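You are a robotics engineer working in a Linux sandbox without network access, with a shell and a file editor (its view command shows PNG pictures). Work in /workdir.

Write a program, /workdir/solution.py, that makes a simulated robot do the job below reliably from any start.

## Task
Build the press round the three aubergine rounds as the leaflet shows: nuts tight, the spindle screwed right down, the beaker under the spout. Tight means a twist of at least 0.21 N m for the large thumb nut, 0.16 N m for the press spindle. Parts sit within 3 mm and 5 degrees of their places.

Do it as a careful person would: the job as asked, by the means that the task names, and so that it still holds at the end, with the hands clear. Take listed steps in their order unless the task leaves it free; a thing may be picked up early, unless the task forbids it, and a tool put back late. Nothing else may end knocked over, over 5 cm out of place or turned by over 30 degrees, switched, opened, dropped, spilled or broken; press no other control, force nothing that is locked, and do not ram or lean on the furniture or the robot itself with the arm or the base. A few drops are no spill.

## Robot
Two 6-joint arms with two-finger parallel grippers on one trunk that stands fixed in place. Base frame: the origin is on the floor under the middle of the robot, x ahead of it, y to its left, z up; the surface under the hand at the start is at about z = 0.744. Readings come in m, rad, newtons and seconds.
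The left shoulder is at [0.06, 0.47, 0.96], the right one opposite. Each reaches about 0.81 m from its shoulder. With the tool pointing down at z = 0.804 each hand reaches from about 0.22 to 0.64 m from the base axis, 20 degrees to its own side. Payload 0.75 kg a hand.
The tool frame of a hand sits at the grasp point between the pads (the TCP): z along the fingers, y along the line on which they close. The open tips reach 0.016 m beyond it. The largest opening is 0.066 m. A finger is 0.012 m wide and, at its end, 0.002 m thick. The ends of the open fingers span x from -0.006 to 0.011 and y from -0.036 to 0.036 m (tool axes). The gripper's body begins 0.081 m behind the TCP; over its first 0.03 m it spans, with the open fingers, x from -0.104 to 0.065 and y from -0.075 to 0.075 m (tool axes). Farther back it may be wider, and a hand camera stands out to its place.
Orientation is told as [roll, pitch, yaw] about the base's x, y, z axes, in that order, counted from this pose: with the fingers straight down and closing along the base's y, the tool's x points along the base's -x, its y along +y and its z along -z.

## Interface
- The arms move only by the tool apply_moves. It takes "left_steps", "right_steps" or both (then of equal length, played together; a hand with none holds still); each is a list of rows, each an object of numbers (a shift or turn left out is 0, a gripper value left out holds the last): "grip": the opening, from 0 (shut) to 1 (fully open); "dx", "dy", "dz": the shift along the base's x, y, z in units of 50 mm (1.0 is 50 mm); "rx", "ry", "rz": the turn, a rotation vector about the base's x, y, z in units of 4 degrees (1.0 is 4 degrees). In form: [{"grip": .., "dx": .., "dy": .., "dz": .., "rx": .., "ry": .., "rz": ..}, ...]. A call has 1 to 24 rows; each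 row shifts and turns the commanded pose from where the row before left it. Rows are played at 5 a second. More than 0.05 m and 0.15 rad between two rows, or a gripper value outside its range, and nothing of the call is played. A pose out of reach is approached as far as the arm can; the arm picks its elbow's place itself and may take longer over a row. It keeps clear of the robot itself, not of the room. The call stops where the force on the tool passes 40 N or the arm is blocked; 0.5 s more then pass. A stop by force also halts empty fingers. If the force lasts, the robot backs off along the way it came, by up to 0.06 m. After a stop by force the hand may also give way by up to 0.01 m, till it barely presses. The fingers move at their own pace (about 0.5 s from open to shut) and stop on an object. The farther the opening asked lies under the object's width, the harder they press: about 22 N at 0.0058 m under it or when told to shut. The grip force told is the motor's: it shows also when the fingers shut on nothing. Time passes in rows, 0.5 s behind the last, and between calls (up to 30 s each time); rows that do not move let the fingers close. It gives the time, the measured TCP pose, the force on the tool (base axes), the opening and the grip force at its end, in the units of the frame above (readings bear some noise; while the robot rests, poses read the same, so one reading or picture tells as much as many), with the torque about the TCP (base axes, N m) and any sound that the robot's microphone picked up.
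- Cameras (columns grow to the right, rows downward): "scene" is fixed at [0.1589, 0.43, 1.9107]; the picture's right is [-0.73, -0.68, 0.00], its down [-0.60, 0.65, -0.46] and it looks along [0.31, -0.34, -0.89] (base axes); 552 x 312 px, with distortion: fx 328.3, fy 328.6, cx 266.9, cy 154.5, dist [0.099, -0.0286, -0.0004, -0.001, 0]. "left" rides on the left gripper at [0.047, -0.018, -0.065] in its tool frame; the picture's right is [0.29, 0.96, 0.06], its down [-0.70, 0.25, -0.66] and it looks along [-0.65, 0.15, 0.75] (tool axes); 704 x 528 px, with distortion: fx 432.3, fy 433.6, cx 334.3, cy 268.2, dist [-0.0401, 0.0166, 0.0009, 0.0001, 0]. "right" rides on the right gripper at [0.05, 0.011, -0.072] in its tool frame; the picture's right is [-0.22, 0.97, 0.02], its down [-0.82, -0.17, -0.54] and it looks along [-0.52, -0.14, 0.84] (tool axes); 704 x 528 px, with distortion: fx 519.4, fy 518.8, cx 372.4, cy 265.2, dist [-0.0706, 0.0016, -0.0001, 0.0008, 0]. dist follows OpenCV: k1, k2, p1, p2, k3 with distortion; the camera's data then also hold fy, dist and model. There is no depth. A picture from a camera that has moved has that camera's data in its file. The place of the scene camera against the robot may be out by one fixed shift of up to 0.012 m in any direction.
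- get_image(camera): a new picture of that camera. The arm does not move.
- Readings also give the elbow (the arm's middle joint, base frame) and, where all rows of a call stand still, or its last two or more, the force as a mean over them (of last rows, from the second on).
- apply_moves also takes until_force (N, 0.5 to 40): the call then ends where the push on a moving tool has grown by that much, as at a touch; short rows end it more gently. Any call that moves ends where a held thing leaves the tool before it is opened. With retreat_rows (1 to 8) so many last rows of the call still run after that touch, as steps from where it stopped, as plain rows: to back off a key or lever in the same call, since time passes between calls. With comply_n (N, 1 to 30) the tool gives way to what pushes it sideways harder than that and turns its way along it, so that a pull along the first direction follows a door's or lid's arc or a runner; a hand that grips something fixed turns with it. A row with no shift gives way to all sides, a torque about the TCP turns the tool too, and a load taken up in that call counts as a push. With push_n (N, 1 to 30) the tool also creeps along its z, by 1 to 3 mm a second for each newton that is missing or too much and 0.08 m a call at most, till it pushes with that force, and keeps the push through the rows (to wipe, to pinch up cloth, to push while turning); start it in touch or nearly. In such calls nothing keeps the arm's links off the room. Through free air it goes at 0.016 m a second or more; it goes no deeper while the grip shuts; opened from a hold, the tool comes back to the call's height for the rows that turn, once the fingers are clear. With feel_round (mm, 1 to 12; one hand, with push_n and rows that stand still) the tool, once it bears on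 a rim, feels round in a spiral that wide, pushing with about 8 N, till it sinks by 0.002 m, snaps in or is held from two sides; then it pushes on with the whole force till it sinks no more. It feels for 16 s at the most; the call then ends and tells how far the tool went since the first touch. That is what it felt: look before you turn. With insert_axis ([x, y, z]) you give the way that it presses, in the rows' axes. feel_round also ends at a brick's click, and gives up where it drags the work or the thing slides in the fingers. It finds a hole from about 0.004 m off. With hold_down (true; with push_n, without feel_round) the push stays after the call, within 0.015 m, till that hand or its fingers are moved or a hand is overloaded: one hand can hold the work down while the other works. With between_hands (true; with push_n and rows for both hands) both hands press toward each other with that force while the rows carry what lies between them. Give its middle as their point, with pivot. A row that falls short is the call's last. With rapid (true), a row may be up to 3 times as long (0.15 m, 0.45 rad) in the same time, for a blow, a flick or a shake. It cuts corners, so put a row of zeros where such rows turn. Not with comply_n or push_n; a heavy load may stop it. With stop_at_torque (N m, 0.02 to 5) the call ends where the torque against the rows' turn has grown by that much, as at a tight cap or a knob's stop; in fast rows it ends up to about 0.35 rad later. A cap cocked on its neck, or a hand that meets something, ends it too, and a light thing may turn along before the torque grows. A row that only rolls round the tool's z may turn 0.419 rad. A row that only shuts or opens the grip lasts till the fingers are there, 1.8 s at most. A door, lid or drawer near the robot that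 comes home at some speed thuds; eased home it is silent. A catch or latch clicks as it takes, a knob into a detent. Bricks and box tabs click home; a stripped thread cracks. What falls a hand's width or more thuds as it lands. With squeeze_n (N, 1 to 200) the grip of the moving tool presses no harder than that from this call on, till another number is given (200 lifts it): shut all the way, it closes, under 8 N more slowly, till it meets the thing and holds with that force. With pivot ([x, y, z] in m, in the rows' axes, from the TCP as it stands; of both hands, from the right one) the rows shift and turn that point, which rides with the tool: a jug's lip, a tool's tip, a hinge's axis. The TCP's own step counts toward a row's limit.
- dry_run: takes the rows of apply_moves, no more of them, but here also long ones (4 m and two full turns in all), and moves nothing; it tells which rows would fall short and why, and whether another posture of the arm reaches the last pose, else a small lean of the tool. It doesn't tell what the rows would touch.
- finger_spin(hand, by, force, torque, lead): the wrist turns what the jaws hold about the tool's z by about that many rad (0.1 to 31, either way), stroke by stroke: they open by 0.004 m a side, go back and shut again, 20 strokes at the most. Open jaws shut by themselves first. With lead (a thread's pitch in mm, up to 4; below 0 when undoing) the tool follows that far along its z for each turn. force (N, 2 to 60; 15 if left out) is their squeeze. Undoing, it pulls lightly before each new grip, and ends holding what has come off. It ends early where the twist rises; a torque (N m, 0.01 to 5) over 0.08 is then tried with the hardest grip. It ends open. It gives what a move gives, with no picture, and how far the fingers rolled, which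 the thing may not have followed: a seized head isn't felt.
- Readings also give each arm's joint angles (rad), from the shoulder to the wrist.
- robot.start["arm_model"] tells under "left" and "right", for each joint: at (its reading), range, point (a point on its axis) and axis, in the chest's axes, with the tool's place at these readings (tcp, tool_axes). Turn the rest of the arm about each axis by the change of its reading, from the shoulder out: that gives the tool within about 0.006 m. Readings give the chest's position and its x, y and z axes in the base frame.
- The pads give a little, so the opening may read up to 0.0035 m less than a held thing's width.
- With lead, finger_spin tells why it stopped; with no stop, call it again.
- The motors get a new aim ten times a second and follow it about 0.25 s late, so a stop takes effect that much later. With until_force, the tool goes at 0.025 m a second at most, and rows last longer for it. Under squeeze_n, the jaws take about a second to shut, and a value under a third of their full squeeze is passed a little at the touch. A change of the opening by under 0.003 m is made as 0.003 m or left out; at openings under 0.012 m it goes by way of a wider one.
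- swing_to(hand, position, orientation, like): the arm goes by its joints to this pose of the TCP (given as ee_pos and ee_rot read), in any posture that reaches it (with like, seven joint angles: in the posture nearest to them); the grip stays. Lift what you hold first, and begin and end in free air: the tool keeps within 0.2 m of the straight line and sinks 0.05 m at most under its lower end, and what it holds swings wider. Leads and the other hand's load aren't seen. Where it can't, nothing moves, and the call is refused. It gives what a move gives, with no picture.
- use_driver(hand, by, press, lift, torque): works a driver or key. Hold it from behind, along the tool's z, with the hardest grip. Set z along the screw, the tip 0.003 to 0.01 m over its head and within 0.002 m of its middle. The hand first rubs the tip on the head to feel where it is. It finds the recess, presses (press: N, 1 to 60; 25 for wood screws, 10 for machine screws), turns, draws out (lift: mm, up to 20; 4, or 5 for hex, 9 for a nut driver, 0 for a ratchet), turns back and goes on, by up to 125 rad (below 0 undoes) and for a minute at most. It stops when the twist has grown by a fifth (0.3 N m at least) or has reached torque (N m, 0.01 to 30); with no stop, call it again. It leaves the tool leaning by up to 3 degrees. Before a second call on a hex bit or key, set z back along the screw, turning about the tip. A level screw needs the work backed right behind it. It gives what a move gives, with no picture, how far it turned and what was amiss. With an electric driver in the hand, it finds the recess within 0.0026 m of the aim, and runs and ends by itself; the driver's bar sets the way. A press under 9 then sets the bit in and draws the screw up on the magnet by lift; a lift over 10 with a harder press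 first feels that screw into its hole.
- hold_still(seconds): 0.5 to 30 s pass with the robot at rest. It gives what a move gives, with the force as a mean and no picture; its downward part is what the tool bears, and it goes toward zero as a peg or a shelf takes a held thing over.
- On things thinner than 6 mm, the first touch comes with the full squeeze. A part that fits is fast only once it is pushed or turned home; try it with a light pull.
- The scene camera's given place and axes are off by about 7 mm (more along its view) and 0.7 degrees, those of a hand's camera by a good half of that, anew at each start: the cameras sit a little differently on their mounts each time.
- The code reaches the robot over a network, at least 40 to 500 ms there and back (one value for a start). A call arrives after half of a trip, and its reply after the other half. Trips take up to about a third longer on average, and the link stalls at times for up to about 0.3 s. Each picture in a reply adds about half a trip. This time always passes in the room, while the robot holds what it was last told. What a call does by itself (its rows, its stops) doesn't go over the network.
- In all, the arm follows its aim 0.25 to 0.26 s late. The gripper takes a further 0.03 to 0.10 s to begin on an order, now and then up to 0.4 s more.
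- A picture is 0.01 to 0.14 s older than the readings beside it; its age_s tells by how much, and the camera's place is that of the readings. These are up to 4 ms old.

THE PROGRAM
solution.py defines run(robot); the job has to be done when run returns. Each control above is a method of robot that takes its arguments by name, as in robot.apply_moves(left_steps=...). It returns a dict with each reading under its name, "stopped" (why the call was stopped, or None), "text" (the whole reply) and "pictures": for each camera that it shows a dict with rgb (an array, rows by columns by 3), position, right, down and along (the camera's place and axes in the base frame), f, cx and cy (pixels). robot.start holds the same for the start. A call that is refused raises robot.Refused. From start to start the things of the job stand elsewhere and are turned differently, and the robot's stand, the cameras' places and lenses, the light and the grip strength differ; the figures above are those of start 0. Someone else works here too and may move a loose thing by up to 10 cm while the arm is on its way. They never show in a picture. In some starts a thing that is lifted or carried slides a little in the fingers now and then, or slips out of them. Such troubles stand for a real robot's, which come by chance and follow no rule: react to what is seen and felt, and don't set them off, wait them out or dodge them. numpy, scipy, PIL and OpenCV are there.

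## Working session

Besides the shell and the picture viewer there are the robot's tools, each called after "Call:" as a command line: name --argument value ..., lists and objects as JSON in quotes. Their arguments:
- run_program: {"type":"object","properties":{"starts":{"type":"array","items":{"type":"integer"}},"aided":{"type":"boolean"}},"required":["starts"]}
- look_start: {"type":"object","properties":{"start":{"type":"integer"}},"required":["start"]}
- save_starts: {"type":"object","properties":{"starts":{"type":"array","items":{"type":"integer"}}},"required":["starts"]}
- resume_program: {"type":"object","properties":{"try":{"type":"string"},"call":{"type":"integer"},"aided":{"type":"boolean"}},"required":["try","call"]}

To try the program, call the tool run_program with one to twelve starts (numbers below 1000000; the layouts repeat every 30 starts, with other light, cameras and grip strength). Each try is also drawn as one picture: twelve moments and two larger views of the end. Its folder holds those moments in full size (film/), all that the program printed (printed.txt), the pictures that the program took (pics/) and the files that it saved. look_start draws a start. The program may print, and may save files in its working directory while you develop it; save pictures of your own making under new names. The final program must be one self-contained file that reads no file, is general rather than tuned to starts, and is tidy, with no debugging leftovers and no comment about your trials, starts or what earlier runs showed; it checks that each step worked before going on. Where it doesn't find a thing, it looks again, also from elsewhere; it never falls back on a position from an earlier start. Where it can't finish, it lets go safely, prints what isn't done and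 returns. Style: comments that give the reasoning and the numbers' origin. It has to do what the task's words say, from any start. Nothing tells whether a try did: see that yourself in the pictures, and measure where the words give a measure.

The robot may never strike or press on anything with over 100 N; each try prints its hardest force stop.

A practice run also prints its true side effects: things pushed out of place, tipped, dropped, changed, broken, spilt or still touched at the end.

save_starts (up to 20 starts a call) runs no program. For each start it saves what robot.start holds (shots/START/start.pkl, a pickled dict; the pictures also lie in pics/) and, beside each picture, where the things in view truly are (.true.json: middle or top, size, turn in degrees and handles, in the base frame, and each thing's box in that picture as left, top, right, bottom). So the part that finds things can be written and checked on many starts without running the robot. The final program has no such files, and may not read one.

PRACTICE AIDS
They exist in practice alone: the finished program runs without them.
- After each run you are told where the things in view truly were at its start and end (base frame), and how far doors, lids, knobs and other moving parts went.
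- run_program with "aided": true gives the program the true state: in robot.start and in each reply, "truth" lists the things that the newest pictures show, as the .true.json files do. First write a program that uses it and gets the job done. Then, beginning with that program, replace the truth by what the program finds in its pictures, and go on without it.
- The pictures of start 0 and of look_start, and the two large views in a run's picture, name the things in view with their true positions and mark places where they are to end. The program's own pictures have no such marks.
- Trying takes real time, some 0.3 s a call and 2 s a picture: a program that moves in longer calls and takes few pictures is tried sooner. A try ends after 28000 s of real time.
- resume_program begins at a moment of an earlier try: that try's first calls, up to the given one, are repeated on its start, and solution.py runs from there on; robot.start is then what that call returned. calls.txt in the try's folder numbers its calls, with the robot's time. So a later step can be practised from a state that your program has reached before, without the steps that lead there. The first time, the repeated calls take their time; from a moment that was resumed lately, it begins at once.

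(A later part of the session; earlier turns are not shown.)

```bash
cd /workdir && cat src/62_kinds.py src/65_planning.py src/70_bench.py
```

```text
# ---------------------------------------------------------------- the parts and the leaflet's steps

PAD = np.array([3.7, 0, 11.8]) * MM     # where the fingers bear, in the tool frame: 4 mm behind their ends
ROUND = 24                              # a round part is tried at so many turns


class Grasp:
    def __init__(self, tool, width, cost):
        self.tool, self.width, self.cost = tool, width, cost

    def opening(self, spare):
        """An opening in whole mm that leaves so many mm on each side."""
        return min(round(self.width / MM + 2 * spare), 66)


class Kind:
    """A kind of part. Its origin is the middle of its underside as it sits in the press.

    spins, flips: it looks the same after one so-manyth of a turn about z, and upside down.
    tilts: degrees about x and y by which it may also lie on the table.
    pinches: for each a point, the line of closing, the width there, and how much it is to be shunned.
    places: x, y, z and turn in the press. It comes in at the height `clear`, goes down `aside` off its place,
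    meets a close fit at the height `entry`, and may be let go `drop` above its place.
    """

    def __init__(self, name, shape, side, spins, flips, tilts, pinches, places, clear,
                 entry=None, aside=0, drop=0, squeeze=FULL_SQUEEZE, pitch=0, black=None, usual=1, rocks=0.5, steady=(0,)):
        self.name, self.shape, self.side, self.spins, self.pinches = name, shape, side, spins, pinches
        self.squeeze, self.pitch, self.usual, self.rocks = squeeze, pitch * shape.mm, usual, rocks
        self.points = skin(shape.corners, 7 * MM)
        corners = np.concatenate(shape.corners)
        self.middle = UP * corners[:, 2].max() / 2
        self.radius = norm(corners - self.middle).max()
        ways_up = [np.eye(4), shift(*2 * self.middle) @ turn(EX, np.pi)][:1 + flips]
        self.likes = np.array([turn(UP, 2 * np.pi * k / spins) @ up for up in ways_up for k in range(spins)])
        self.rests = []
        for tilt in [(0, 0), *tilts]:
            T = turn([*tilt, 0], DEG) @ shift(*-self.middle)
            self.rests.append(shift(z=-put(T, corners)[:, 2].min()) @ T)
        self.steady = [self.rests[k] for k in steady]
        self.places = [shift(*np.multiply(place[:3], shape.mm)) @ turn(UP, place[3] * DEG) for place in places]
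        self.clear, self.aside, self.drop = clear * shape.mm, aside * shape.mm, drop * shape.mm
        self.entry = entry and entry * shape.mm
        self.black = black and UP * black * shape.mm

    def period(self, rest):
        """After what turn about the vertical it looks the same, lying that way."""
        if abs(rest[2, 2]) > 0.99:
            return 2 * np.pi / self.spins if self.spins < 8 else 0
        return np.pi if len(self.likes) > self.spins else 2 * np.pi

    @cached_property
    def grasps(self):
        """Each pinch from every angle, with the camera to either side, that keeps the hand off the part."""
        grasps = []
        for point, axis, width, cost in self.pinches:
            ahead = -UP if axis[2] == 0 else EX
            for angle, side in itertools.product(np.arange(-105, 106, 7.5) * DEG, (1, -1)):
                y, z = side * axis, rot(axis * angle) @ ahead
                R = np.c_[np.cross(y, z), y, z]
                grasp = Grasp(frame(R, np.multiply(point, self.shape.mm) - R @ PAD), width * self.shape.mm, cost)
                if not self.shape.holds(put(grasp.tool, np.concatenate(hand_points(grasp.opening(3))))).any():
                    grasps.append(grasp)
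        return grasps

    @cached_property
    def too_low(self):
        """Which grasps would put the hand into the table, whichever steady way the part lies on it."""
        lying = np.concatenate([rest @ self.likes for rest in self.steady])
        return np.array([put(lying @ grasp.tool, hand_points(grasp.opening(5))[1])[..., 2].min(1).max() < 5 * MM
                         for grasp in self.grasps])

    def misfit(self, T, goal):
        """By how many m and rad the part at T misses the goal."""
        turns = inv(goal) @ T @ self.likes
        cosine = turns[:, 2, 2] if self.spins >= 8 else (np.trace(turns, axis1=1, axis2=2) - 2) / 2
        return norm(put(T, self.middle) - put(goal, self.middle)), np.arccos(min(cosine.max(), 1))


def leaflet(scale):
    """The kinds of part in the leaflet's order."""
    def posts(z):
        return [(0, POST_Y, z, 0), (0, -POST_Y, z, 0)]

    def outward(degrees):
        return rot(UP * degrees * DEG)[:, 0]

    sleeve_top, stack_top, bar_top = BLOCK_TOP + 50, FLOOR + 3 * 18, POST_TOP + 16
    on_side = [(90, 0)]
    return [
        # Aubergine dents from 7 N on.
        Kind("aubergine round", Shape(scale).cylinder(28.7, 0, 18, bevel=1.5, top=0.3).circle(27.5, 18),
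             "right", ROUND, True, on_side, [((0, 0, 9.5), EY, 58, 0), ((0, 0, 9), UP, 18, 3)],
             [(0, 0, FLOOR + 18 * k, 0) for k in range(3)], clear=stack_top, squeeze=4),
        Kind("sleeve", Shape(scale, 1.5).cylinder(12.7, 0, 50).circle(8.8, 50).circle(8.8, 0, face=-1),
             "right", ROUND, True, on_side, [((0, 0, 37), EY, 26, 0), ((0, 0, 25), EY, 26, 1), ((0, 0, 25), UP, 50, 2)],
             posts(BLOCK_TOP), clear=STUD_TOP + 10, entry=POST_TOP, drop=4, usual=2),
        Kind("hoop", hoop_shape(scale), "right", 2, True, [],
             [(56.7 * outward(a) + z * UP, outward(a), 4, z / 4 - 1) for a in range(-60, 61, 15) for z in (6, 8.5)]
             + [((0, 72, 8), EX, 30, 4)],
             [(0, 0, sleeve_top, 0)], clear=STUD_TOP + 18, entry=POST_TOP, drop=4, rocks=4),
        Kind("stave", Shape(scale, 2).box((-5.9, 5.9), (-12.8, 12.8), (0, 100), bevel=0.7),
             "left", 2, True, [(90, 0), (0, 90)],
             [((0, 0, 88), EX, 12, 0), ((0, 0, 90), EY, 26, 0.3), ((0, 0, 62), EX, 12, 2), ((0, 0, 62), EY, 26, 2)],
             [(*46 * outward(a)[:2], SLOT_BOTTOM, a) for a in (45, 0, 90, 135, -45, 180, -90, -135)],
             clear=SLOT_BOTTOM + 112, entry=FLOOR, aside=-3, drop=6, steady=(0, 2)),
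        Kind("pressing plate", plate_shape(scale),
             "right", ROUND, False, [(130, 0), (180, 0)], [((0, 0, 31), EY, 23, 0), ((-27, 0, 6), UP, 11, 2)],
             [(0, 0, stack_top, 0)], clear=SLOT_BOTTOM + 112),
        Kind("crossbar", crossbar_shape(scale), "left", 2, True, [(0, 28), (0, -28), (0, 90)],
             [((0, y, 8.5), EX, 32, y / 9) for y in (0, 12, 25, 45)] + [((0, 0, 8), UP, 16, 2)],
             [(0, 0, POST_TOP, 0)], clear=STUD_TOP + 18, entry=STUD_TOP, drop=2, usual=3, rocks=5),
        Kind("thumb nut", nut_shape(scale), "left", 12, False, [(180, 0), (90, 0)],
             [((0, 0, 10), EY, 30.5, 0), ((0, 0, 7.4), UP, 14.8, 2)],
             posts(bar_top), clear=STUD_TOP + 10, entry=STUD_TOP, drop=10, pitch=1.25, usual=2, steady=(0, 2)),
        Kind("spindle", spindle_shape(scale), "left", 8, False, [(86, 0), (76, 0), (64, 0), (180, 0)],
             [((0, 0, 65), EY, 40.4, 0), ((0, 0, 49), EY, 12, 2), ((0, 0, 24), EY, 11, 4)],
             [(0, 0, bar_top - 35.7, 0)], clear=STUD_TOP + 5, entry=bar_top, drop=20, pitch=1.75, squeeze=17, black=66, usual=4, rocks=7, steady=(2,)),
        Kind("beaker", beaker_shape(scale),
             "right", ROUND, False, [(90, 0), (180, 0)], [((0, 0, 25), EY, 44, 0)],
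             [(-91, 0, 5.4, 0)], clear=25, aside=-18, squeeze=10),
    ]


class Part(Body):
    def __init__(self, kind, T):
        super().__init__(kind.shape, T)
        self.kind = kind
        self.place = None

    @property
    def middle(self):
        return put(self.T, self.kind.middle)

    def sample(self):
        """A dozen points spread over the part."""
        return put(self.T, np.random.default_rng(0).permutation(self.kind.points)[:12])
# ---------------------------------------------------------------- choosing grips

# What it costs when the fingertips, or the rest of the hand, keep only so many mm from other things.
CRAMP = ((-1, 0, 1.5, 3, 6, 12), (99, 3, 0.8, 0.3, 0, 0), (99, 12, 6, 2.5, 0.8, 0))
HOPELESS = 60
REGRIP = 5


def strain(arm, poses, opening, heights, rise):
    """What speaks against each tool pose, if the hand also has to reach so much higher."""
    q = arm.joints(poses)
    room = np.minimum(leeway(q), leeway(arm.joints(shift(z=rise) @ poses)))
    lean = np.arccos(np.clip(-poses[..., 2, 2], -1, 1))
    cost = 3 * np.clip(1 - room / 0.25, 0, 1) ** 2 + 0.7 * lean ** 2 + 0.2 * q[..., 3] ** 2 + 0.03 * q[..., 5] ** 2
    # Closing askew, one finger comes first and shoves the part.
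    cost += 4 * abs(poses[..., 2, 1]) + 99 * (room < 0) + 99 * (lean > 92 * DEG)
    for points, prices in zip(hand_points(opening), CRAMP[1:]):
        worth = cost < HOPELESS
        cost[worth] += np.interp(heights.clearance(poses[worth], points), CRAMP[0], prices)
    return cost


def grip_costs(arm, kind, T, heights, spare, rise, slants=(0,)):
    """For each of the kind's grasps on a part at T: the least cost, and that tool pose.

    A part at the edge of reach can be taken at a slant; it then tips into the grip as the fingers close.
    """
    poses = T @ kind.likes @ np.array([grasp.tool for grasp in kind.grasps])[:, None]
    pads, hinges = poses[..., :3, :] @ np.r_[PAD, 1], unit(np.cross(poses[..., :3, 1], UP))
    options, costs = [], []
    for slant in slants:
        R = Rotation.from_rotvec(hinges.reshape(-1, 3) * slant * DEG).as_matrix().reshape(*hinges.shape, 3)
        R = R @ poses[..., :3, :3]
        options.append(frames(R, pads - R @ PAD + UP * abs(slant) * 0.1 * MM))
        costs.append(np.full(poses.shape[:2], abs(slant) / 4))
    options, costs = np.concatenate(options, 1), np.concatenate(costs, 1)
    openings = np.array([grasp.opening(spare) for grasp in kind.grasps])
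    for opening in set(openings):
        costs[openings == opening] += strain(arm, options[openings == opening], opening, heights, rise)
    best = np.arange(len(costs)), costs.argmin(1)
    return costs[best], options[best]


class Leg:
    """One carry: the arm takes the part by a grasp at a tool pose, and brings it to its goal or to a spot."""

    def __init__(self, cost, arm, grasp, pose, spot):
        self.cost, self.arm, self.grasp, self.pose, self.spot = cost, arm, grasp, pose, spot


def first_leg(arms, part, goal, rise, heights, spots):
    """The beginning of the cheapest way to the goal, setting the part down on up to two of the spots."""
    kind = part.kind
    own = np.array([grasp.cost for grasp in kind.grasps])
    taking, poses = map(np.array, zip(*[
        grip_costs(arm, kind, part.T, heights, 5, 0.025, (0, 8, -8, 16, -16, 24, -24)) for arm in arms]))
    onward = np.array([grip_costs(arm, kind, goal, heights, 2.5, rise)[0] for arm in arms])
    # An unsteady grasp matters more where the part has to be fitted.
    onward += own
    via = np.full(onward.shape, -1)
    if (taking + own + onward).min() > (taking + own).min() + (own + onward).min() + REGRIP + 1 and len(spots):
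        there = np.array([[grip_costs(arm, kind, T, heights, 5, 0.025)[0] for arm in arms] for T in spots])
        for _ in range(2):
            through = there + (there + own + onward).min((1, 2), keepdims=True) + REGRIP
            via = np.where(through.min(0) < onward, through.argmin(0), via)
            onward = np.minimum(onward, through.min(0))
    total = taking + own + onward
    best = np.unravel_index(total.argmin(), total.shape)
    return Leg(total[best], arms[best[0]], kind.grasps[best[1]], poses[best], None if via[best] < 0 else spots[via[best]])


def easiest_order(arms, kind, press, bodies):
    """The order in which to fill a kind's places, and what each then costs.

    Staves get in each other's way: the one that is easiest with all others there comes last, and so on.
    """
    own = np.array([grasp.cost for grasp in kind.grasps])
    left, order, costs = [Body(kind.shape, press @ place) for place in kind.places], [], []

    def cost(part):
        heights = Heights([body for body in (*bodies, *left) if body is not part], press[2, 3] - 0.01)
        goal = shift(z=kind.drop) @ part.T
        rise = press[2, 3] + kind.clear - goal[2, 3]
        return min((grip_costs(arm, kind, goal, heights, 2.5, rise)[0] + 2 * own + 99 * kind.too_low).min()
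                   + REGRIP * (arm.side != kind.side) for arm in arms)

    while left:
        least, last = min((cost(left[k]), k) for k in (range(len(left)) if len(kind.places) > 3 else [-1]))
        order.insert(0, inv(press) @ left.pop(last).T)
        costs.insert(0, least)
    return order, costs


def best_stroke(arms, kind, seat, heights):
    """The arm and the tool poses of the best clockwise stroke for turning a part that is down in its seat.

    The press is too far off for an upright hand, so the hand leans, and swings round the thread's axis.
    Strokes are multiples of 45 degrees, so that the fingers meet the flats alike each time.
    """
    point, _, width, _ = kind.pinches[0]
    options = []
    for arm, lean, roll in itertools.product(arms, np.arange(0, 61, 7.5) * DEG, (0, np.pi)):
        R = leaned(np.arange(180, -180, -7.5) * DEG, lean, roll)
        poses = frames(R, put(seat, np.multiply(point, kind.shape.mm)) - R @ PAD)
        cost = strain(arm, poses, round(width) + 10, heights, kind.drop)
        for count in (6, 12, 18, 24):
            worst = np.lib.stride_tricks.sliding_window_view(cost, count + 1).max(1)
            options.append((worst.min() + 20 / count, arm, poses[worst.argmin():][:count + 1]))
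    return min(options, key=lambda option: option[0])
# ---------------------------------------------------------------- knowing what is where

BOARD_HEIGHT = 0.755        # a first guess; the pictures give the true one
PARKED = np.array([0.27, 0.55, 1.08])
# Where the hand cameras look to survey a side of the board (mm from the press, toward that side).
SURVEY = ((-70, 190), (-70, 350), (30, 480), (170, 440), (160, 230), (50, 300))


class Bench:
    """The robot's picture of the table, and the looking that keeps it true."""

    def __init__(self, rig):
        self.rig = rig
        self.parts = []
        self.press = Body(base_shape(0.96), shift(0.55, 0, BOARD_HEIGHT))
        self.board = Body(Shape(), self.press.T)
        self.beam = Body(Shape().block((0, 170), (-800, 800), (0, 840)), np.eye(4))
        self.unknown = [Body(Shape().block((350, 950), (-700, 800), (0, 1000)), np.eye(4))]

    @property
    def table(self):
        return self.board.T[2, 3] - BOARD * self.board.shape.mm

    @property
    def bodies(self):
        return [self.board, self.press, *self.parts]

    @property
    def built(self):
        return [self.press, *[part for part in self.parts if part.place is not None]]

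    def around(self, point, reach=0.2):
        return [self.board, self.press, *[part for part in self.parts if norm(part.middle - point) < reach]]

    def heights(self, without=None, extra=()):
        return Heights([b for b in (*self.bodies, self.beam, *self.unknown, *extra) if b is not without], self.table)

    def room_for(self, arm):
        return Room(arm, self.heights(arm.held))

    def move(self, arm, T, room=None):
        goal = arm.joints(T)
        path = leeway(goal) > -0.05 and (room or self.room_for(arm)).route(goal)
        if not path:
            raise Mishap(f"the {arm.side} arm has no way to get there")
        if not arm.follow(path):
            raise Mishap(f"the {arm.side} arm was stopped on its way")

    def park(self, arm):
        home = frame(DOWN, PARKED * [1, arm.sign, 1])
        if norm(gap(home, arm.T)[:3]) > 0.03:
            self.move(arm, home)

    def inspect(self, arm, points, distances, slope=75 * DEG, without=None, then=None):
        """Pictures that show the points from about these distances, and from different sides.

        slope is how steeply they should look down; the last one is taken near the tool pose `then`.
        """
        target, room = points.mean(0), self.room_for(arm)
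        if arm.opening < WIDEST - 2 * MM:
            if room.heights.clearance(arm.T[None], np.concatenate(hand_points(66)))[0] < 6:
                self.park(arm)
            arm.grip(WIDEST)
        poses, sights = room.viewpoints(target, min(distances))
        if not len(poses):
            raise Mishap("no place to look from")
        unseen = ~arm.view.shows((points - poses[:, None, :3, 3]) @ poses[:, :3, :3])
        for body in (*self.around(target), arm.other.body()):
            if body is not without:
                eyes = put(inv(body.T), target - sights)
                unseen |= np.array([body.shape.hides(eyes, point, -MM) for point in put(inv(body.T), points)]).T
        q, ways = arm.joints(poses), unit(sights)
        cost = 4 * unseen.mean(1) + 2 * (np.arcsin(-ways[:, 2]) - slope) ** 2 + 0.1 * q[:, 3] ** 2
        pictures = []
        for distance in distances:
            travel = abs(q - arm.q).max(1)
            if then is not None:
                travel = travel * (len(pictures) == 0) + 2 * abs(q - arm.joints(then)).max(1)
            best = (cost + 8 * abs(norm(sights) - distance) + 0.35 * travel + 0.2 * (travel > 0.01)).argmin()
            if abs(q[best] - arm.q).max() > 0.01:
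                self.move(arm, poses[best], room)
            pictures.append(arm.look())
            cost += 2.5 * np.exp(-(angle_between(ways, ways[best]) / 0.7) ** 2)
        return pictures

    def set_press(self, T):
        change = T @ inv(self.press.T)
        for body in self.built:
            body.T = change @ body.T

    def register(self, pictures, slide=1.0):
        """Fit the pictures to the press, which may have slid by some mm on its board."""
        others = self.around(self.press.T[:3, 3] + 0.1 * UP, 0.3)[2:]
        seen, spread = Body(self.press.shape, self.press.T), doubt((slide, slide, 0.05), (0.01, 0.01, 0.4 * slide))
        search(pictures, seen, spread + doubt(0.7, 0.05), others, int(1500 + 400 * slide))
        priors = {seen: (self.press.T, spread), **{picture: (picture.T, doubt(0.7, 0.15)) for picture in pictures}}
        refine(pictures, [seen], priors, others)
        note("press", gap(seen.T, self.press.T) * 1000, [agreement([p], seen, others)[0] for p in pictures], *[gap(p.T, priors[p][0]) * 1000 for p in pictures])
        if agreement(pictures, seen, others)[0] > 0.3:
            self.set_press(seen.T)
        elif slide < 30:
            for picture in pictures:
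                picture.T = priors[picture][0]
            self.register(pictures, 4 * slide)
        else:
            raise Mishap("the press is not to be seen")

    def view_press(self, arm):
        """Pictures of the press in postures that differ enough to tell the arm's faults apart."""
        ahead, pictures = heading(self.press.T[:3, 3] - arm.shoulder), []
        room = self.room_for(arm)
        for toward, back, height, lean, roll in (
                (ahead, 0.22, 1.08, 0, 0), (ahead, 0.17, 0.97, 15, 0), (0, 0.17, 0.97, 15, 0),
                (ahead / 2, 0.2, 0.93, 30, 0), (-1.2 * arm.sign, 0.2, 1.0, 20, 0),
                (ahead, 0.13, 1.08, 25, 70), (ahead, 0.16, 1.08, 25, -50)):
            T = frame(leaned(toward, lean * DEG, roll * arm.sign * DEG), self.press.T[:3, 3] * [1, 1, 0] + height * UP)
            T = shift(*-back * about(2, toward)[:, 0]) @ T
            while arm.joints(T)[2] < LOWEST[2] + 0.17:
                T = shift(*-5 * MM * about(2, ahead)[:, 0]) @ T
            self.move(arm, arm.true_pose(np.clip(arm.joints(T), LOWEST, HIGHEST)), room)
            pictures.append(arm.look())
        self.park(arm)
        arm.find_mount(pictures)
        return pictures

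    def calibrate(self, tray):
        """Learn the arms' faults and the kit's scale from the press, whose tray should be at that point."""
        self.press.T = self.board.T = shift(*tray[:2], BOARD_HEIGHT)
        # Till they are found, the parts, the press and the leaflet get a wide berth.
        berth = Shape().block((-190, 300), (-600, 600), (0, 118)).block((-40, 40), (-125, 125), (0, 245))
        self.unknown = [Body(berth.block((190, 400), (-280, 280), (0, 330)), self.press.T)]
        pictures = [picture for arm in self.rig.arms for picture in self.view_press(arm)]
        scale = 0.96
        for spread in (doubt(17, (2, 2, 4)), doubt(2, 0.7)):
            sightings, scores = [], []
            for picture in pictures:
                picture.arm.place_camera(picture)
                seen = Body(self.press.shape, self.press.T)
                search([picture], seen, spread, tries=10000)
                search([picture], seen, 0.3 * spread)
                information = refine([picture], [seen], {seen: (self.press.T, doubt(30, 5))})
                sightings.append((picture, inv(picture.T) @ seen.T, information))
                scores.append(agreement([picture], seen)[0])
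            scale *= fit_faults(self.rig.arms, self.press, sightings)
            self.press.shape = base_shape(scale)
            note("calibrated", scale, np.array(scores), self.press.T[:3, 3])
        self.board, self.kinds = Body(board_shape(scale), self.press.T), leaflet(scale)
        self.unknown = [Body(Shape().block((-190, 230), (-600, 600), (0, 108)), self.press.T)]
        return pictures if np.median(scores) > 0.4 else None

    def survey(self):
        arms = self.rig.arms
        self.rig.play({arm: arm.line(frame(DOWN, [*arm.T[:2, 3], PARKED[2]]), 0.03) for arm in arms}, touching=True)
        for arm in sorted(arms, key=lambda arm: -arm.sign * arm.T[1, 3]):
            self.park(arm)
        for arm in (None, *arms):
            if arm:
                self.move(arm, frame(leaned(-0.6 * arm.sign, 0), (0.33, 0.2 * arm.sign, 1.1)))
            pictures = self.calibrate(red_ring(arm.look() if arm else self.rig.scene(), BOARD_HEIGHT + 0.065))
            if pictures:
                break
        else:
            raise Mishap("the press's base is not to be seen")
        for arm in arms:
            for x, y in SURVEY:
                pictures += self.overlook(arm, put(self.board.T, np.multiply((x, y * arm.sign, 0), self.board.shape.mm)), 1)
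            self.park(arm)
        score = match(pictures[-12:], self.board, doubt((4, 4, 0.05), (0.01, 0.01, 1)), [self.press])
        note("board", score, gap(self.board.T, self.press.T) * 1000)
        for arm in arms:
            corners = put(self.board.T, [(*p, 0) for p in rectangle((-0.19, 0.31), (0.06 * arm.sign, 0.6 * arm.sign))])
            plan = Plan([picture for picture in pictures if picture.arm is arm], corners.min(0)[:2], corners.max(0)[:2])
            for kind in self.kinds:
                if kind.side == arm.side:
                    self.discover(plan, kind, kind.rests[:kind.usual], ())
        self.unknown = []

    def overlook(self, arm, point, count):
        return self.inspect(arm, point + np.c_[ngon(6, 0.068), np.zeros(6)], [0.3] * count)

    def nearer_arm(self, point):
        return min(self.rig.arms, key=lambda arm: norm(point - arm.shoulder))

    def hunt(self, kind, near):
        """Look for a missing part, patch by patch, beginning where it was last known to be."""
        across = [(x, y) for x in (0.3, 0.48, 0.66) for y in self.board.T[1, 3] + np.arange(-0.54, 0.55, 0.18)]
        for centre in [near[:2], *sorted(np.array(across), key=lambda centre: norm(centre - near[:2]))]:
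            point = np.r_[centre, self.board.T[2, 3]]
            arm = self.nearer_arm(point)
            self.park(arm.other)
            plan = Plan(self.overlook(arm, point, 3), centre - 0.16 - kind.radius, centre + 0.16 + kind.radius)
            ledges = self.press.T[2, 3] + np.multiply((10.4, 16, FLOOR), self.press.shape.mm)
            self.discover(plan, kind, kind.rests, ())
            self.discover(plan, kind, kind.rests, ledges)
            note("hunted", centre, self.missing(kind), show=(plan.pictures, [p for p in self.parts if p.kind is kind], []))
            if not self.missing(kind):
                return
        raise Mishap(f"a {kind.name} is not to be found")

    def missing(self, kind):
        return len(kind.places) - sum(part.kind is kind for part in self.parts)

    def settle(self, part):
        """Stand the part on what is just under it: pictures from above tell its height least well."""
        heights = self.heights(part)
        points = put(part.T, np.concatenate(part.shape.corners))
        gaps = points[:, 2] - heights.map[heights.cells(points)]
        gaps = gaps[abs(gaps) < 5 * MM]
        if len(gaps):
            part.T = shift(z=-gaps.min() - 0.5 * MM) @ part.T

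    def discover(self, plan, kind, rests, ledges):
        """Add the missing parts of a kind that the plan shows at the ledges' heights, else on the table or the board."""
        if not self.missing(kind):
            return
        grounds = ledges if len(ledges) else np.linspace(self.table, self.board.T[2, 3], 3)
        drafts = ((drawn, Part(kind, T)) for drawn, T in plan.places(kind, rests, grounds, 80))
        found = []
        for drawn, part in itertools.islice((pair for pair in drafts if not self.overlaps(pair[1])), 2 * self.missing(kind) + 4):
            pictures = [picture for picture in plan.pictures if picture.shows(put(part.T, kind.points)).mean() > 0.3]
            pictures = sorted(pictures, key=lambda picture: norm(picture.eye - part.middle))[:6]
            spread = doubt((2, 2, 3), (kind.rocks, kind.rocks, 8), lever=part.T[:3, 3] - part.middle)
            found.append((drawn + match(pictures, part, spread, self.around(part.middle), 800), part))
        note(kind.name, np.sort([score for score, _ in found])[::-1])
        for score, part in sorted(found, key=lambda pair: -pair[0]):
            if score > (0.55 if kind.black is not None else 0.7) and self.missing(kind) and not self.overlaps(part):
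                self.parts.append(part)
                self.settle(part)

    def overlaps(self, part):
        core = part.middle + 0.9 * (put(part.T, part.kind.points) - part.middle)
        inside = [body.shape.holds(put(inv(body.T), core + 4 * MM * UP)) for body in self.around(part.middle)]
        return np.any(inside, 0).mean() > 0.12
```

```bash
cd /workdir && cat src/80_handling.py src/90_job.py
```

```text
# ---------------------------------------------------------------- taking and placing

BEFORE_POST = shift(z=-0.06)


def way_out(T):
    """The steepest direction in which the fingers slide off what lies between them."""
    return unit(UP - T[2, 1] * T[:3, 1])


class Handler(Bench):
    def go(self, arm, T, step=0.012, **how):
        if not arm.go(T, step, **how):
            raise Mishap(f"the {arm.side} arm was stopped")

    def hover(self, arm, T, within=1.8 * MM):
        for _ in range(4):
            miss = gap(arm.T, T)
            if norm(miss[:3]) + 0.05 * norm(miss[3:]) < within:
                break
            self.go(arm, T)

    def follow_part(self, pictures, part, spread):
        """Fit a part's pose. It has mostly stirred very little, but now and then a lot. Tells how well it shows."""
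        others, before, fits = self.around(part.middle), part.T, []
        for wider, tries in ((1, 1500), (3, 4000), (8, 8000)):
            part.T = before
            fits.append((match(pictures, part, wider * spread, others, tries) - 0.03 * np.log(wider), part.T))
            if fits[-1][0] > 0.55:
                break
        score, part.T = max(fits, key=lambda fit: fit[0])
        note("followed", part.kind.name, [fit[0] for fit in fits], gap(part.T, before) * 1000, show=(pictures, [part, self.press], others))
        return score

    def locate(self, arm, part, then=None):
        """Look at a loose part from close by."""
        size, rocks = part.kind.radius, part.kind.rocks / 3
        pictures = self.inspect(arm, part.sample(), [0.19 + 0.6 * size, 0.13 + 0.8 * size], 62 * DEG, part, then)
        spread = doubt((2, 2, 0.7), (rocks, rocks, 3), lever=part.T[:3, 3] - part.middle)
        # Someone may have moved it between the two pictures.
        if self.follow_part(pictures, part, spread) < 0.3 or not self.still_there(pictures[-1], part):
            raise Lost(part)
        self.settle(part)

    def still_there(self, picture, part):
        seen, others = Body(part.shape, part.T), [body for body in self.around(part.middle) if body is not part]
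        search([picture], seen, doubt(1, 0.5), others, 400)
        score, count = agreement([picture], seen, others)
        note("glance", score, count)
        return count < 15 or score > 0.15

    def spots(self, part, heights):
        """Poses on the free table before the board in which the part could be set down, to be taken anew."""
        kind, spots = part.kind, []
        for (x, y), rest in itertools.product(((0.27, 0.1), (0.27, -0.1), (0.3, 0.27), (0.3, -0.27)), kind.steady):
            yaws = np.arange(0, max(kind.period(rest) - 0.01, 0.01), np.pi / 4)
            spots += [shift(x, y, self.table) @ turn(UP, yaw) @ rest for yaw in yaws]
        spots = np.array(spots)
        return spots[heights.clearance(shift(z=13 * MM) @ spots, kind.points) >= 12]

    def plan(self, part, place):
        kind, heights = part.kind, self.heights(part)
        goal, rise = self.press.T @ place @ shift(z=kind.drop), kind.clear - place[2, 3] - kind.drop
        return first_leg(self.rig.arms, part, goal, rise, heights, self.spots(part, heights))

    def pick(self, part, leg):
        arm, grasp = leg.arm, leg.grasp
        out = way_out(leg.pose)
        above = shift(*25 * MM * out) @ leg.pose
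        arm.grip(grasp.opening(5) * MM)
        self.move(arm, above)
        self.hover(arm, above, 2.5 * MM)
        note("plan", part.kind.name, arm.side, leg.cost, grasp.width * 1000, grasp.tool[:3, 2], leg.pose[:3, 2], leg.spot is not None)
        if not self.still_there(arm.look(), part):
            raise Lost(part)
        self.go(arm, leg.pose, 0.007, touching=True)
        if norm(gap(arm.T, leg.pose)[:3]) > 1.6 * MM:
            arm.learn_lag(0.1)
            self.go(arm, leg.pose, touching=True)
        note("at grasp", gap(arm.T, leg.pose) * 1000)
        arm.grip(0, part.kind.squeeze)
        note("gripped", arm.opening * 1000, grasp.width * 1000, gap(arm.T, leg.pose) * 1000)
        arm.held, arm.hold = part, inv(grasp.tool)
        self.go(arm, shift(z=25 * MM) @ leg.pose, 0.008)
        self.check_grip(arm, grasp.width)

    def check_grip(self, arm, width):
        if not max(width - 4.5 * MM, 0.6 * MM) < arm.opening < width + 4.5 * MM:
            raise Mishap(f"the {arm.held.kind.name} is not in the fingers")

    def measure(self, arm, at_press=True):
        """See how the held part sits, with the other hand's camera from two sides and with its own."""
        part = arm.held
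        points = part.sample()
        # The picture has to show what lies just under the part, too.
        points = np.r_[points, points[np.argsort(points[:, 2])[:4]] - 3 * MM * UP]
        pictures = self.inspect(arm.other, points, [0.16 + part.kind.radius] * 2, 35 * DEG, part) + [arm.look()]
        if at_press:
            self.register(pictures)
        spread = doubt((1.3, 0.9, 1.3), (1, 2, 1), arm.T, part.T[:3, 3] - put(arm.T, PAD))
        if part.kind.pitch:         # it turns in the closing fingers till its flats meet them
            spread = either(spread, doubt(0, (0, 0, 8), part.T))
        if self.follow_part(pictures, part, spread) < 0.25:
            raise Mishap(f"the {part.kind.name} is not seen in the fingers")
        arm.hold = inv(arm.T) @ part.T

    def best_turn(self, arm, goal, rise):
        """Of the poses that are as good as the goal, the one that the hand can best bring the part to."""
        goals = goal @ arm.held.kind.likes
        opening = min(round(arm.opening / MM) + 5, 66)
        cost = strain(arm, goals @ inv(arm.hold), opening, self.heights(arm.held), rise)
        return cost.min(), arm.held.kind.likes[cost.argmin()]

    def release(self, arm, spare=3.5 * MM):
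        arm.grip(arm.opening + 2 * spare)
        part, arm.held = arm.held, None
        arm.go(shift(*25 * MM * way_out(arm.T)) @ arm.T, 0.008)
        return part

    def set_down(self, arm, spot):
        goal = spot @ self.best_turn(arm, spot, 0.025)[1]
        self.move(arm, shift(z=0.03) @ goal @ inv(arm.hold))
        self.measure(arm, at_press=False)
        self.park(arm.other)
        self.go(arm, shift(z=6 * MM) @ goal @ inv(arm.hold))
        self.go(arm, shift(z=-0.7 * MM) @ goal @ inv(arm.hold), 0.003, touching=True)
        self.release(arm, 6 * MM)

    def insert(self, arm, place):
        kind = arm.held.kind
        clear = kind.clear - place[2, 3]
        low = kind.entry - place[2, 3] + 4 * MM if kind.entry else 3.3 * MM

        def tool(height, aside=0.0):
            return self.press.T @ place @ shift(aside, 0, height) @ like @ inv(arm.hold)

        # If it turns out to have slid far in the fingers, the way down is planned and measured anew.
        for _ in range(3):
            cost, like = self.best_turn(arm, self.press.T @ place @ shift(z=kind.drop), clear - kind.drop)
            note("turn", cost)
            if cost > HOPELESS:
                raise Mishap(f"the {kind.name} sits badly in the fingers")
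            self.move(arm, tool(clear, kind.aside))
            self.measure(arm)
            if abs(gap(arm.T, tool(clear, kind.aside)) / np.repeat([8 * MM, 6 * DEG], 3)).max() < 1:
                break
        self.hover(arm, tool(clear, kind.aside))
        self.go(arm, tool(low, kind.aside), 0.016)
        if kind.entry:
            for attempt in range(3):
                if attempt or clear - low > 0.012:
                    self.hover(arm, tool(low), 2.5 * MM)
                    self.measure(arm)
                if self.peck(arm, tool(low - 4 * MM)):
                    break
            else:
                raise Mishap(f"the {kind.name} does not go in")
        else:
            self.hover(arm, tool(low), 1.3 * MM)
        self.go(arm, tool(kind.drop - 0.5 * MM), 0.01, touching=True)
        note("placed", gap(arm.T, tool(kind.drop)) * 1000)
        self.release(arm)

    def peck(self, arm, mouth):
        """Dab the part down round the pose at which it meets its fit, till it goes in.

        Each dab lands a little off at random; where it was held up, the fit can't be, and the next goes
        where it is now likeliest. Tells whether it went in.
        """
        grid = np.moveaxis(np.mgrid[-4:4.1:0.2, -4:4.1:0.2], 0, -1) * MM
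        belief, drift = (1 + (norm(grid) / MM) ** 2) ** -2, np.zeros(2)
        for _ in range(8):
            chance = cv2.GaussianBlur(belief, (0, 0), 3)
            aim = grid[np.unravel_index(chance.argmax(), chance.shape)]
            poses = [shift(*aim - drift, z * MM) @ mouth for z in (4, 4, 2, 0.5, -1, -3, -5, -5)]
            if not arm.follow(list(arm.joints(np.array(poses))), touching=True):
                raise Mishap(f"the {arm.side} arm was stopped")
            landed = put(arm.T @ arm.hold, np.zeros(3)) - put(mouth @ arm.hold, np.zeros(3))
            note("peck", aim * 1000, landed * 1000, self.rig.reply[arm.side + "_contact_force"])
            if landed[2] < -3 * MM:
                return True
            belief *= 1 - 0.85 * np.exp(-(norm(grid - landed[:2]) / (0.6 * MM)) ** 2)
            drift += 0.35 * (landed[:2] - aim)
        return False

    def screw(self, part):
        """Turn a part down its thread, stroke by stroke. Tells whether it came tight.

        The fingers serve as a torque limiter. Only when the part stands fast can its corners prise them apart,
        which takes the squeeze times the length of a flat, and friction on top: over 0.25 N m for both threads.
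        """
        kind, seat = part.kind, self.press.T @ part.place
        cost, arm, poses = best_stroke(self.rig.arms, kind, seat, self.heights(part))
        if cost > HOPELESS:
            raise Mishap(f"no hand can turn the {kind.name}")
        height, advance = max(part.T[2, 3] - seat[2, 3], 0), kind.pitch * (len(poses) - 1) / 48
        wide, flats = kind.pinches[0][2] * kind.shape.mm + 10 * MM, WIDEST
        note("strokes", arm.side, cost, len(poses), poses[0, :3, 2], height * 1000)
        self.park(arm.other)
        arm.grip(wide)
        self.move(arm, shift(z=height + 0.02) @ poses[0])
        for height in np.maximum(np.arange(height, -1.2 * kind.pitch, -advance), 0):
            self.hover(arm, shift(z=height + 0.5 * MM) @ poses[0], 2.2 * MM)
            arm.grip(0, kind.squeeze)
            path = list(arm.joints(shift(z=max(height - advance - 0.5 * MM, -0.3 * MM)) @ poses[1:]))
            # Near the seat the fingers are read at three angles to the flats.
            for piece in np.split(path, sorted([4, len(path) - 4]) if height < kind.pitch else []):
                flats = min(flats, arm.opening)
                if not arm.follow([*piece, piece[-1]], touching=True) or flats < wide - 15 * MM:
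                    raise Mishap(f"the {kind.name} does not turn in the fingers")
                note("turned", height * 1000, gap(arm.T, arm.true_pose(piece[-1])) * 1000, self.rig.reply[arm.side + "_torque"][2], arm.opening * 1000, self.rig.reply[arm.side + "_grip_force"])
                if height < kind.pitch and arm.opening > flats + 1.1 * MM:
                    arm.grip(wide)
                    return True
            arm.grip(wide)
            arm.follow(eased(arm.q, arm.joints(shift(z=height + 0.5 * MM) @ poses[-2::-1])))
        return False

    def find_press(self, arm, slide):
        points = put(self.press.T, np.array([(*p, z) for p in ngon(6, 68) for z in (12, 74)]) * self.press.shape.mm)
        self.register(self.inspect(arm, points, [0.25, 0.25], 55 * DEG), slide)

    def handhold(self, arm, goal, opening):
        """The best grip low on the arm's own post for sliding the press to the goal, and the step to make."""
        post = np.multiply((0, arm.sign * POST_Y, 88), self.press.shape.mm)
        step = put(goal, post) - put(self.press.T, post)
        toward, lean = (grid.ravel() * DEG for grid in np.meshgrid(np.arange(20, 81, 10), np.arange(25, 76, 5)))
        poses = frames(leaned(-arm.sign * toward, lean), put(self.press.T, post))
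        heights = Heights([body for body in self.bodies if body not in self.built], self.table)
        built = cKDTree(np.concatenate([put(body.T, skin(body.shape.corners, 7 * MM)) for body in self.built]))
        cost = 3 * np.cos(toward)       # from the side, a finger gets behind the post
        for T, change in ((poses, np.eye(4)), (shift(*step) @ poses, self.press.T @ inv(goal))):
            cost += strain(arm, T, opening, heights, 0) + strain(arm, T @ BEFORE_POST, opening, heights, 0)
            apart = built.query(put(change @ T, hand_points(opening)[1]), distance_upper_bound=0.02)[0].min(1)
            cost += np.interp(apart / MM, (4, 11), (40, 0))
        return poses[cost.argmin()], step

    def slide_press(self, goal, within):
        """Slide the press on its board with a hand on each post, or on the sleeve round it."""
        opening = 44 if len(self.built) > 4 else 36
        posts = np.multiply([(0, POST_Y, 0), (0, -POST_Y, 0)], self.press.shape.mm)
        for _ in range(4):
            if norm(put(goal, posts) - put(self.press.T, posts)).max() < within:
                return
            holds = {arm: self.handhold(arm, goal, opening) for arm in self.rig.arms}
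            for arm, (pose, _) in holds.items():
                arm.grip(opening * MM)
                self.move(arm, pose @ BEFORE_POST)
                self.hover(arm, pose @ BEFORE_POST, 3 * MM)
                self.go(arm, pose, touching=True)
                note("handhold", arm.side, pose[:3, 2], leeway(arm.joints(pose)), gap(arm.T, pose) * 1000)
            for arm in holds:
                arm.grip(0)
            starts, steps = np.array([arm.T for arm in holds]), np.array([step for _, step in holds.values()])
            done = 0 * steps
            # The soft arms trail their load: ask for that much more, and then take the strain off.
            for more, pace in ((1, 0.006), (2, 1), (0, 1)):
                aims = starts.copy()
                aims[:, :3, 3] += done + more * (steps - done)
                count = int(norm(steps).max() / pace) + 2
                through = self.rig.play({arm: list(arm.joints(np.linspace(frame(T[:3, :3], arm.T[:3, 3]), T, count)[1:]))
                                         for arm, T in zip(holds, aims)}, touching=True)
                done = (np.array([arm.T for arm in holds]) - starts)[:, :3, 3] * [1, 1, 0]
                note("slid", done.ravel() * 1000, steps.ravel() * 1000, [(self.rig.reply[arm.side + "_contact_force"], arm.opening) for arm in holds])
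                if not through or norm(steps - done).max() > 0.025:
                    steps = done
            before, after = put(self.press.T, posts), put(self.press.T, posts) + done
            turned = heading(after[0] - after[1]) - heading(before[0] - before[1])
            self.set_press(nudged(self.press.T, np.r_[done.mean(0), turned * UP]))
            for arm in holds:
                arm.grip((opening + 6) * MM)
            self.rig.play({arm: arm.line(arm.T @ BEFORE_POST, 0.015) for arm in holds})
            self.park(arm.other)
            self.find_press(arm, 8)
        raise Mishap("the press does not slide")
# ---------------------------------------------------------------- the job

# Where the press may be built: mm ahead and to the left of its place, and degrees turned. Its middle stays
# 45 mm behind the board's edge, and its foot clear of the racks.
WORK_PLACES = ((-90, 0, 0), (-92, 15, 10), (-95, 20, 19))


class Builder(Handler):
    def work_place(self):
        """Where the hands can best reach into the press, and the order of each kind's places there."""
        options = []
        for x, y, yaw in WORK_PLACES:
            press = self.board.T @ shift(*np.multiply((x, y), self.board.shape.mm)) @ turn(UP, yaw * DEG)
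            bodies, orders, total = [self.board, Body(self.press.shape, press)], {}, 0.15 * yaw
            for kind in self.kinds:
                orders[kind], costs = easiest_order(self.rig.arms, kind, press, bodies)
                bodies += [Body(kind.shape, press @ place) for place in kind.places]
                total += sum(costs)
            options.append((total, press, orders))
        note("work places", [option[0] for option in options])
        return min(options, key=lambda option: option[0])[1:]

    def examine(self, arm, part, place, above=0.0):
        """Look how a part sits that should be so high above its place. Tells whether it is home."""
        kind = part.kind
        self.park(arm.other)
        part.T = self.press.T @ place @ shift(z=above)
        pictures = self.inspect(arm, part.sample(), [0.17 + kind.radius] * 2, 40 * DEG, part)
        self.register(pictures)
        part.T = self.press.T @ place @ shift(z=above)
        spread = doubt((1, 1, 2.5), (0.8, 0.8, 12 if kind.pitch else 0.8), lever=part.T[:3, 3] - part.middle)
        if self.follow_part(pictures, part, spread) < 0.25:
            raise Lost(part)
        off, askew = kind.misfit(part.T, self.press.T @ place)
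        note("checked", off * 1000, askew / DEG, put(inv(self.press.T @ place), part.T[:3, 3]) * 1000)
        return off < 2.4 * MM and askew < 4 * DEG

    def fetch(self, kind, place):
        """Get a part of this kind into a hand that can fit it."""
        loose = [part for part in self.parts if part.kind is kind and part.place is None]
        if not loose:
            self.hunt(kind, put(self.board.T, [0.12, 0.35 if kind.side == "left" else -0.3, 0]))
            loose = self.parts[-1:]
        # One that has come to lie in the press is in the way of any other.
        strays = [part for part in loose if norm((part.middle - self.press.T[:3, 3])[:2]) < 0.1]
        legs = {part: self.plan(part, place) for part in strays or loose}
        part = min(legs, key=lambda part: legs[part].cost)
        leg = legs[part]
        for _ in range(4):
            self.park(leg.arm.other)
            self.locate(leg.arm, part, leg.pose)
            leg = self.plan(part, place)
            if leg.cost > HOPELESS:
                raise Mishap(f"no hand can take the {kind.name} to its place")
            self.park(leg.arm.other)
            self.pick(part, leg)
            if leg.spot is None:
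                return leg.arm
            self.set_down(leg.arm, leg.spot)
            leg = self.plan(part, place)
        raise Mishap(f"the {kind.name} does not come into a good grip")

    def fit(self, kind, place):
        arm = self.fetch(kind, place)
        part = arm.held
        self.insert(arm, place)
        home = self.examine(arm.other, part, place, 5.5 * kind.pitch)
        # A screwed part only has to stand on its thread so far, some five turns from home.
        x, y, z = put(inv(self.press.T @ place), part.T[:3, 3])
        if not home and not (kind.pitch and np.hypot(x, y) < 2.4 * MM and z < kind.drop + 2 * MM):
            raise Mishap(f"the {kind.name} does not sit in its place")
        part.place = place
        return part

    def tighten(self, part):
        tight = self.screw(part)
        home = self.examine(self.nearer_arm(part.middle).other, part, part.place)
        if not (tight and home):
            raise Mishap(f"the {part.kind.name} is not tight")

    def recover(self, lost=None):
        """Get the hands empty and clear, and find what has gone astray."""
        if lost in self.parts:
            self.parts.remove(lost)
        for arm in self.rig.arms:
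            if arm.held:
                self.park(arm.other)
                spots = self.spots(arm.held, self.heights(arm.held))
                self.set_down(arm, min(spots, key=lambda spot: self.best_turn(arm, spot, 0.025)[0]))
        for arm in self.rig.arms:
            self.park(arm)
        if lost:
            self.hunt(lost.kind, lost.middle)

    def persist(self, step, *arguments):
        trouble = None
        for _ in range(5):
            try:
                if trouble:
                    self.recover(getattr(trouble, "part", None))
                return step(*arguments)
            except Mishap as mishap:
                note("MISHAP", mishap, [l.split()[-1] for l in traceback.format_exc().split("\n") if l.startswith("  File")])
                trouble = mishap
        raise trouble
```

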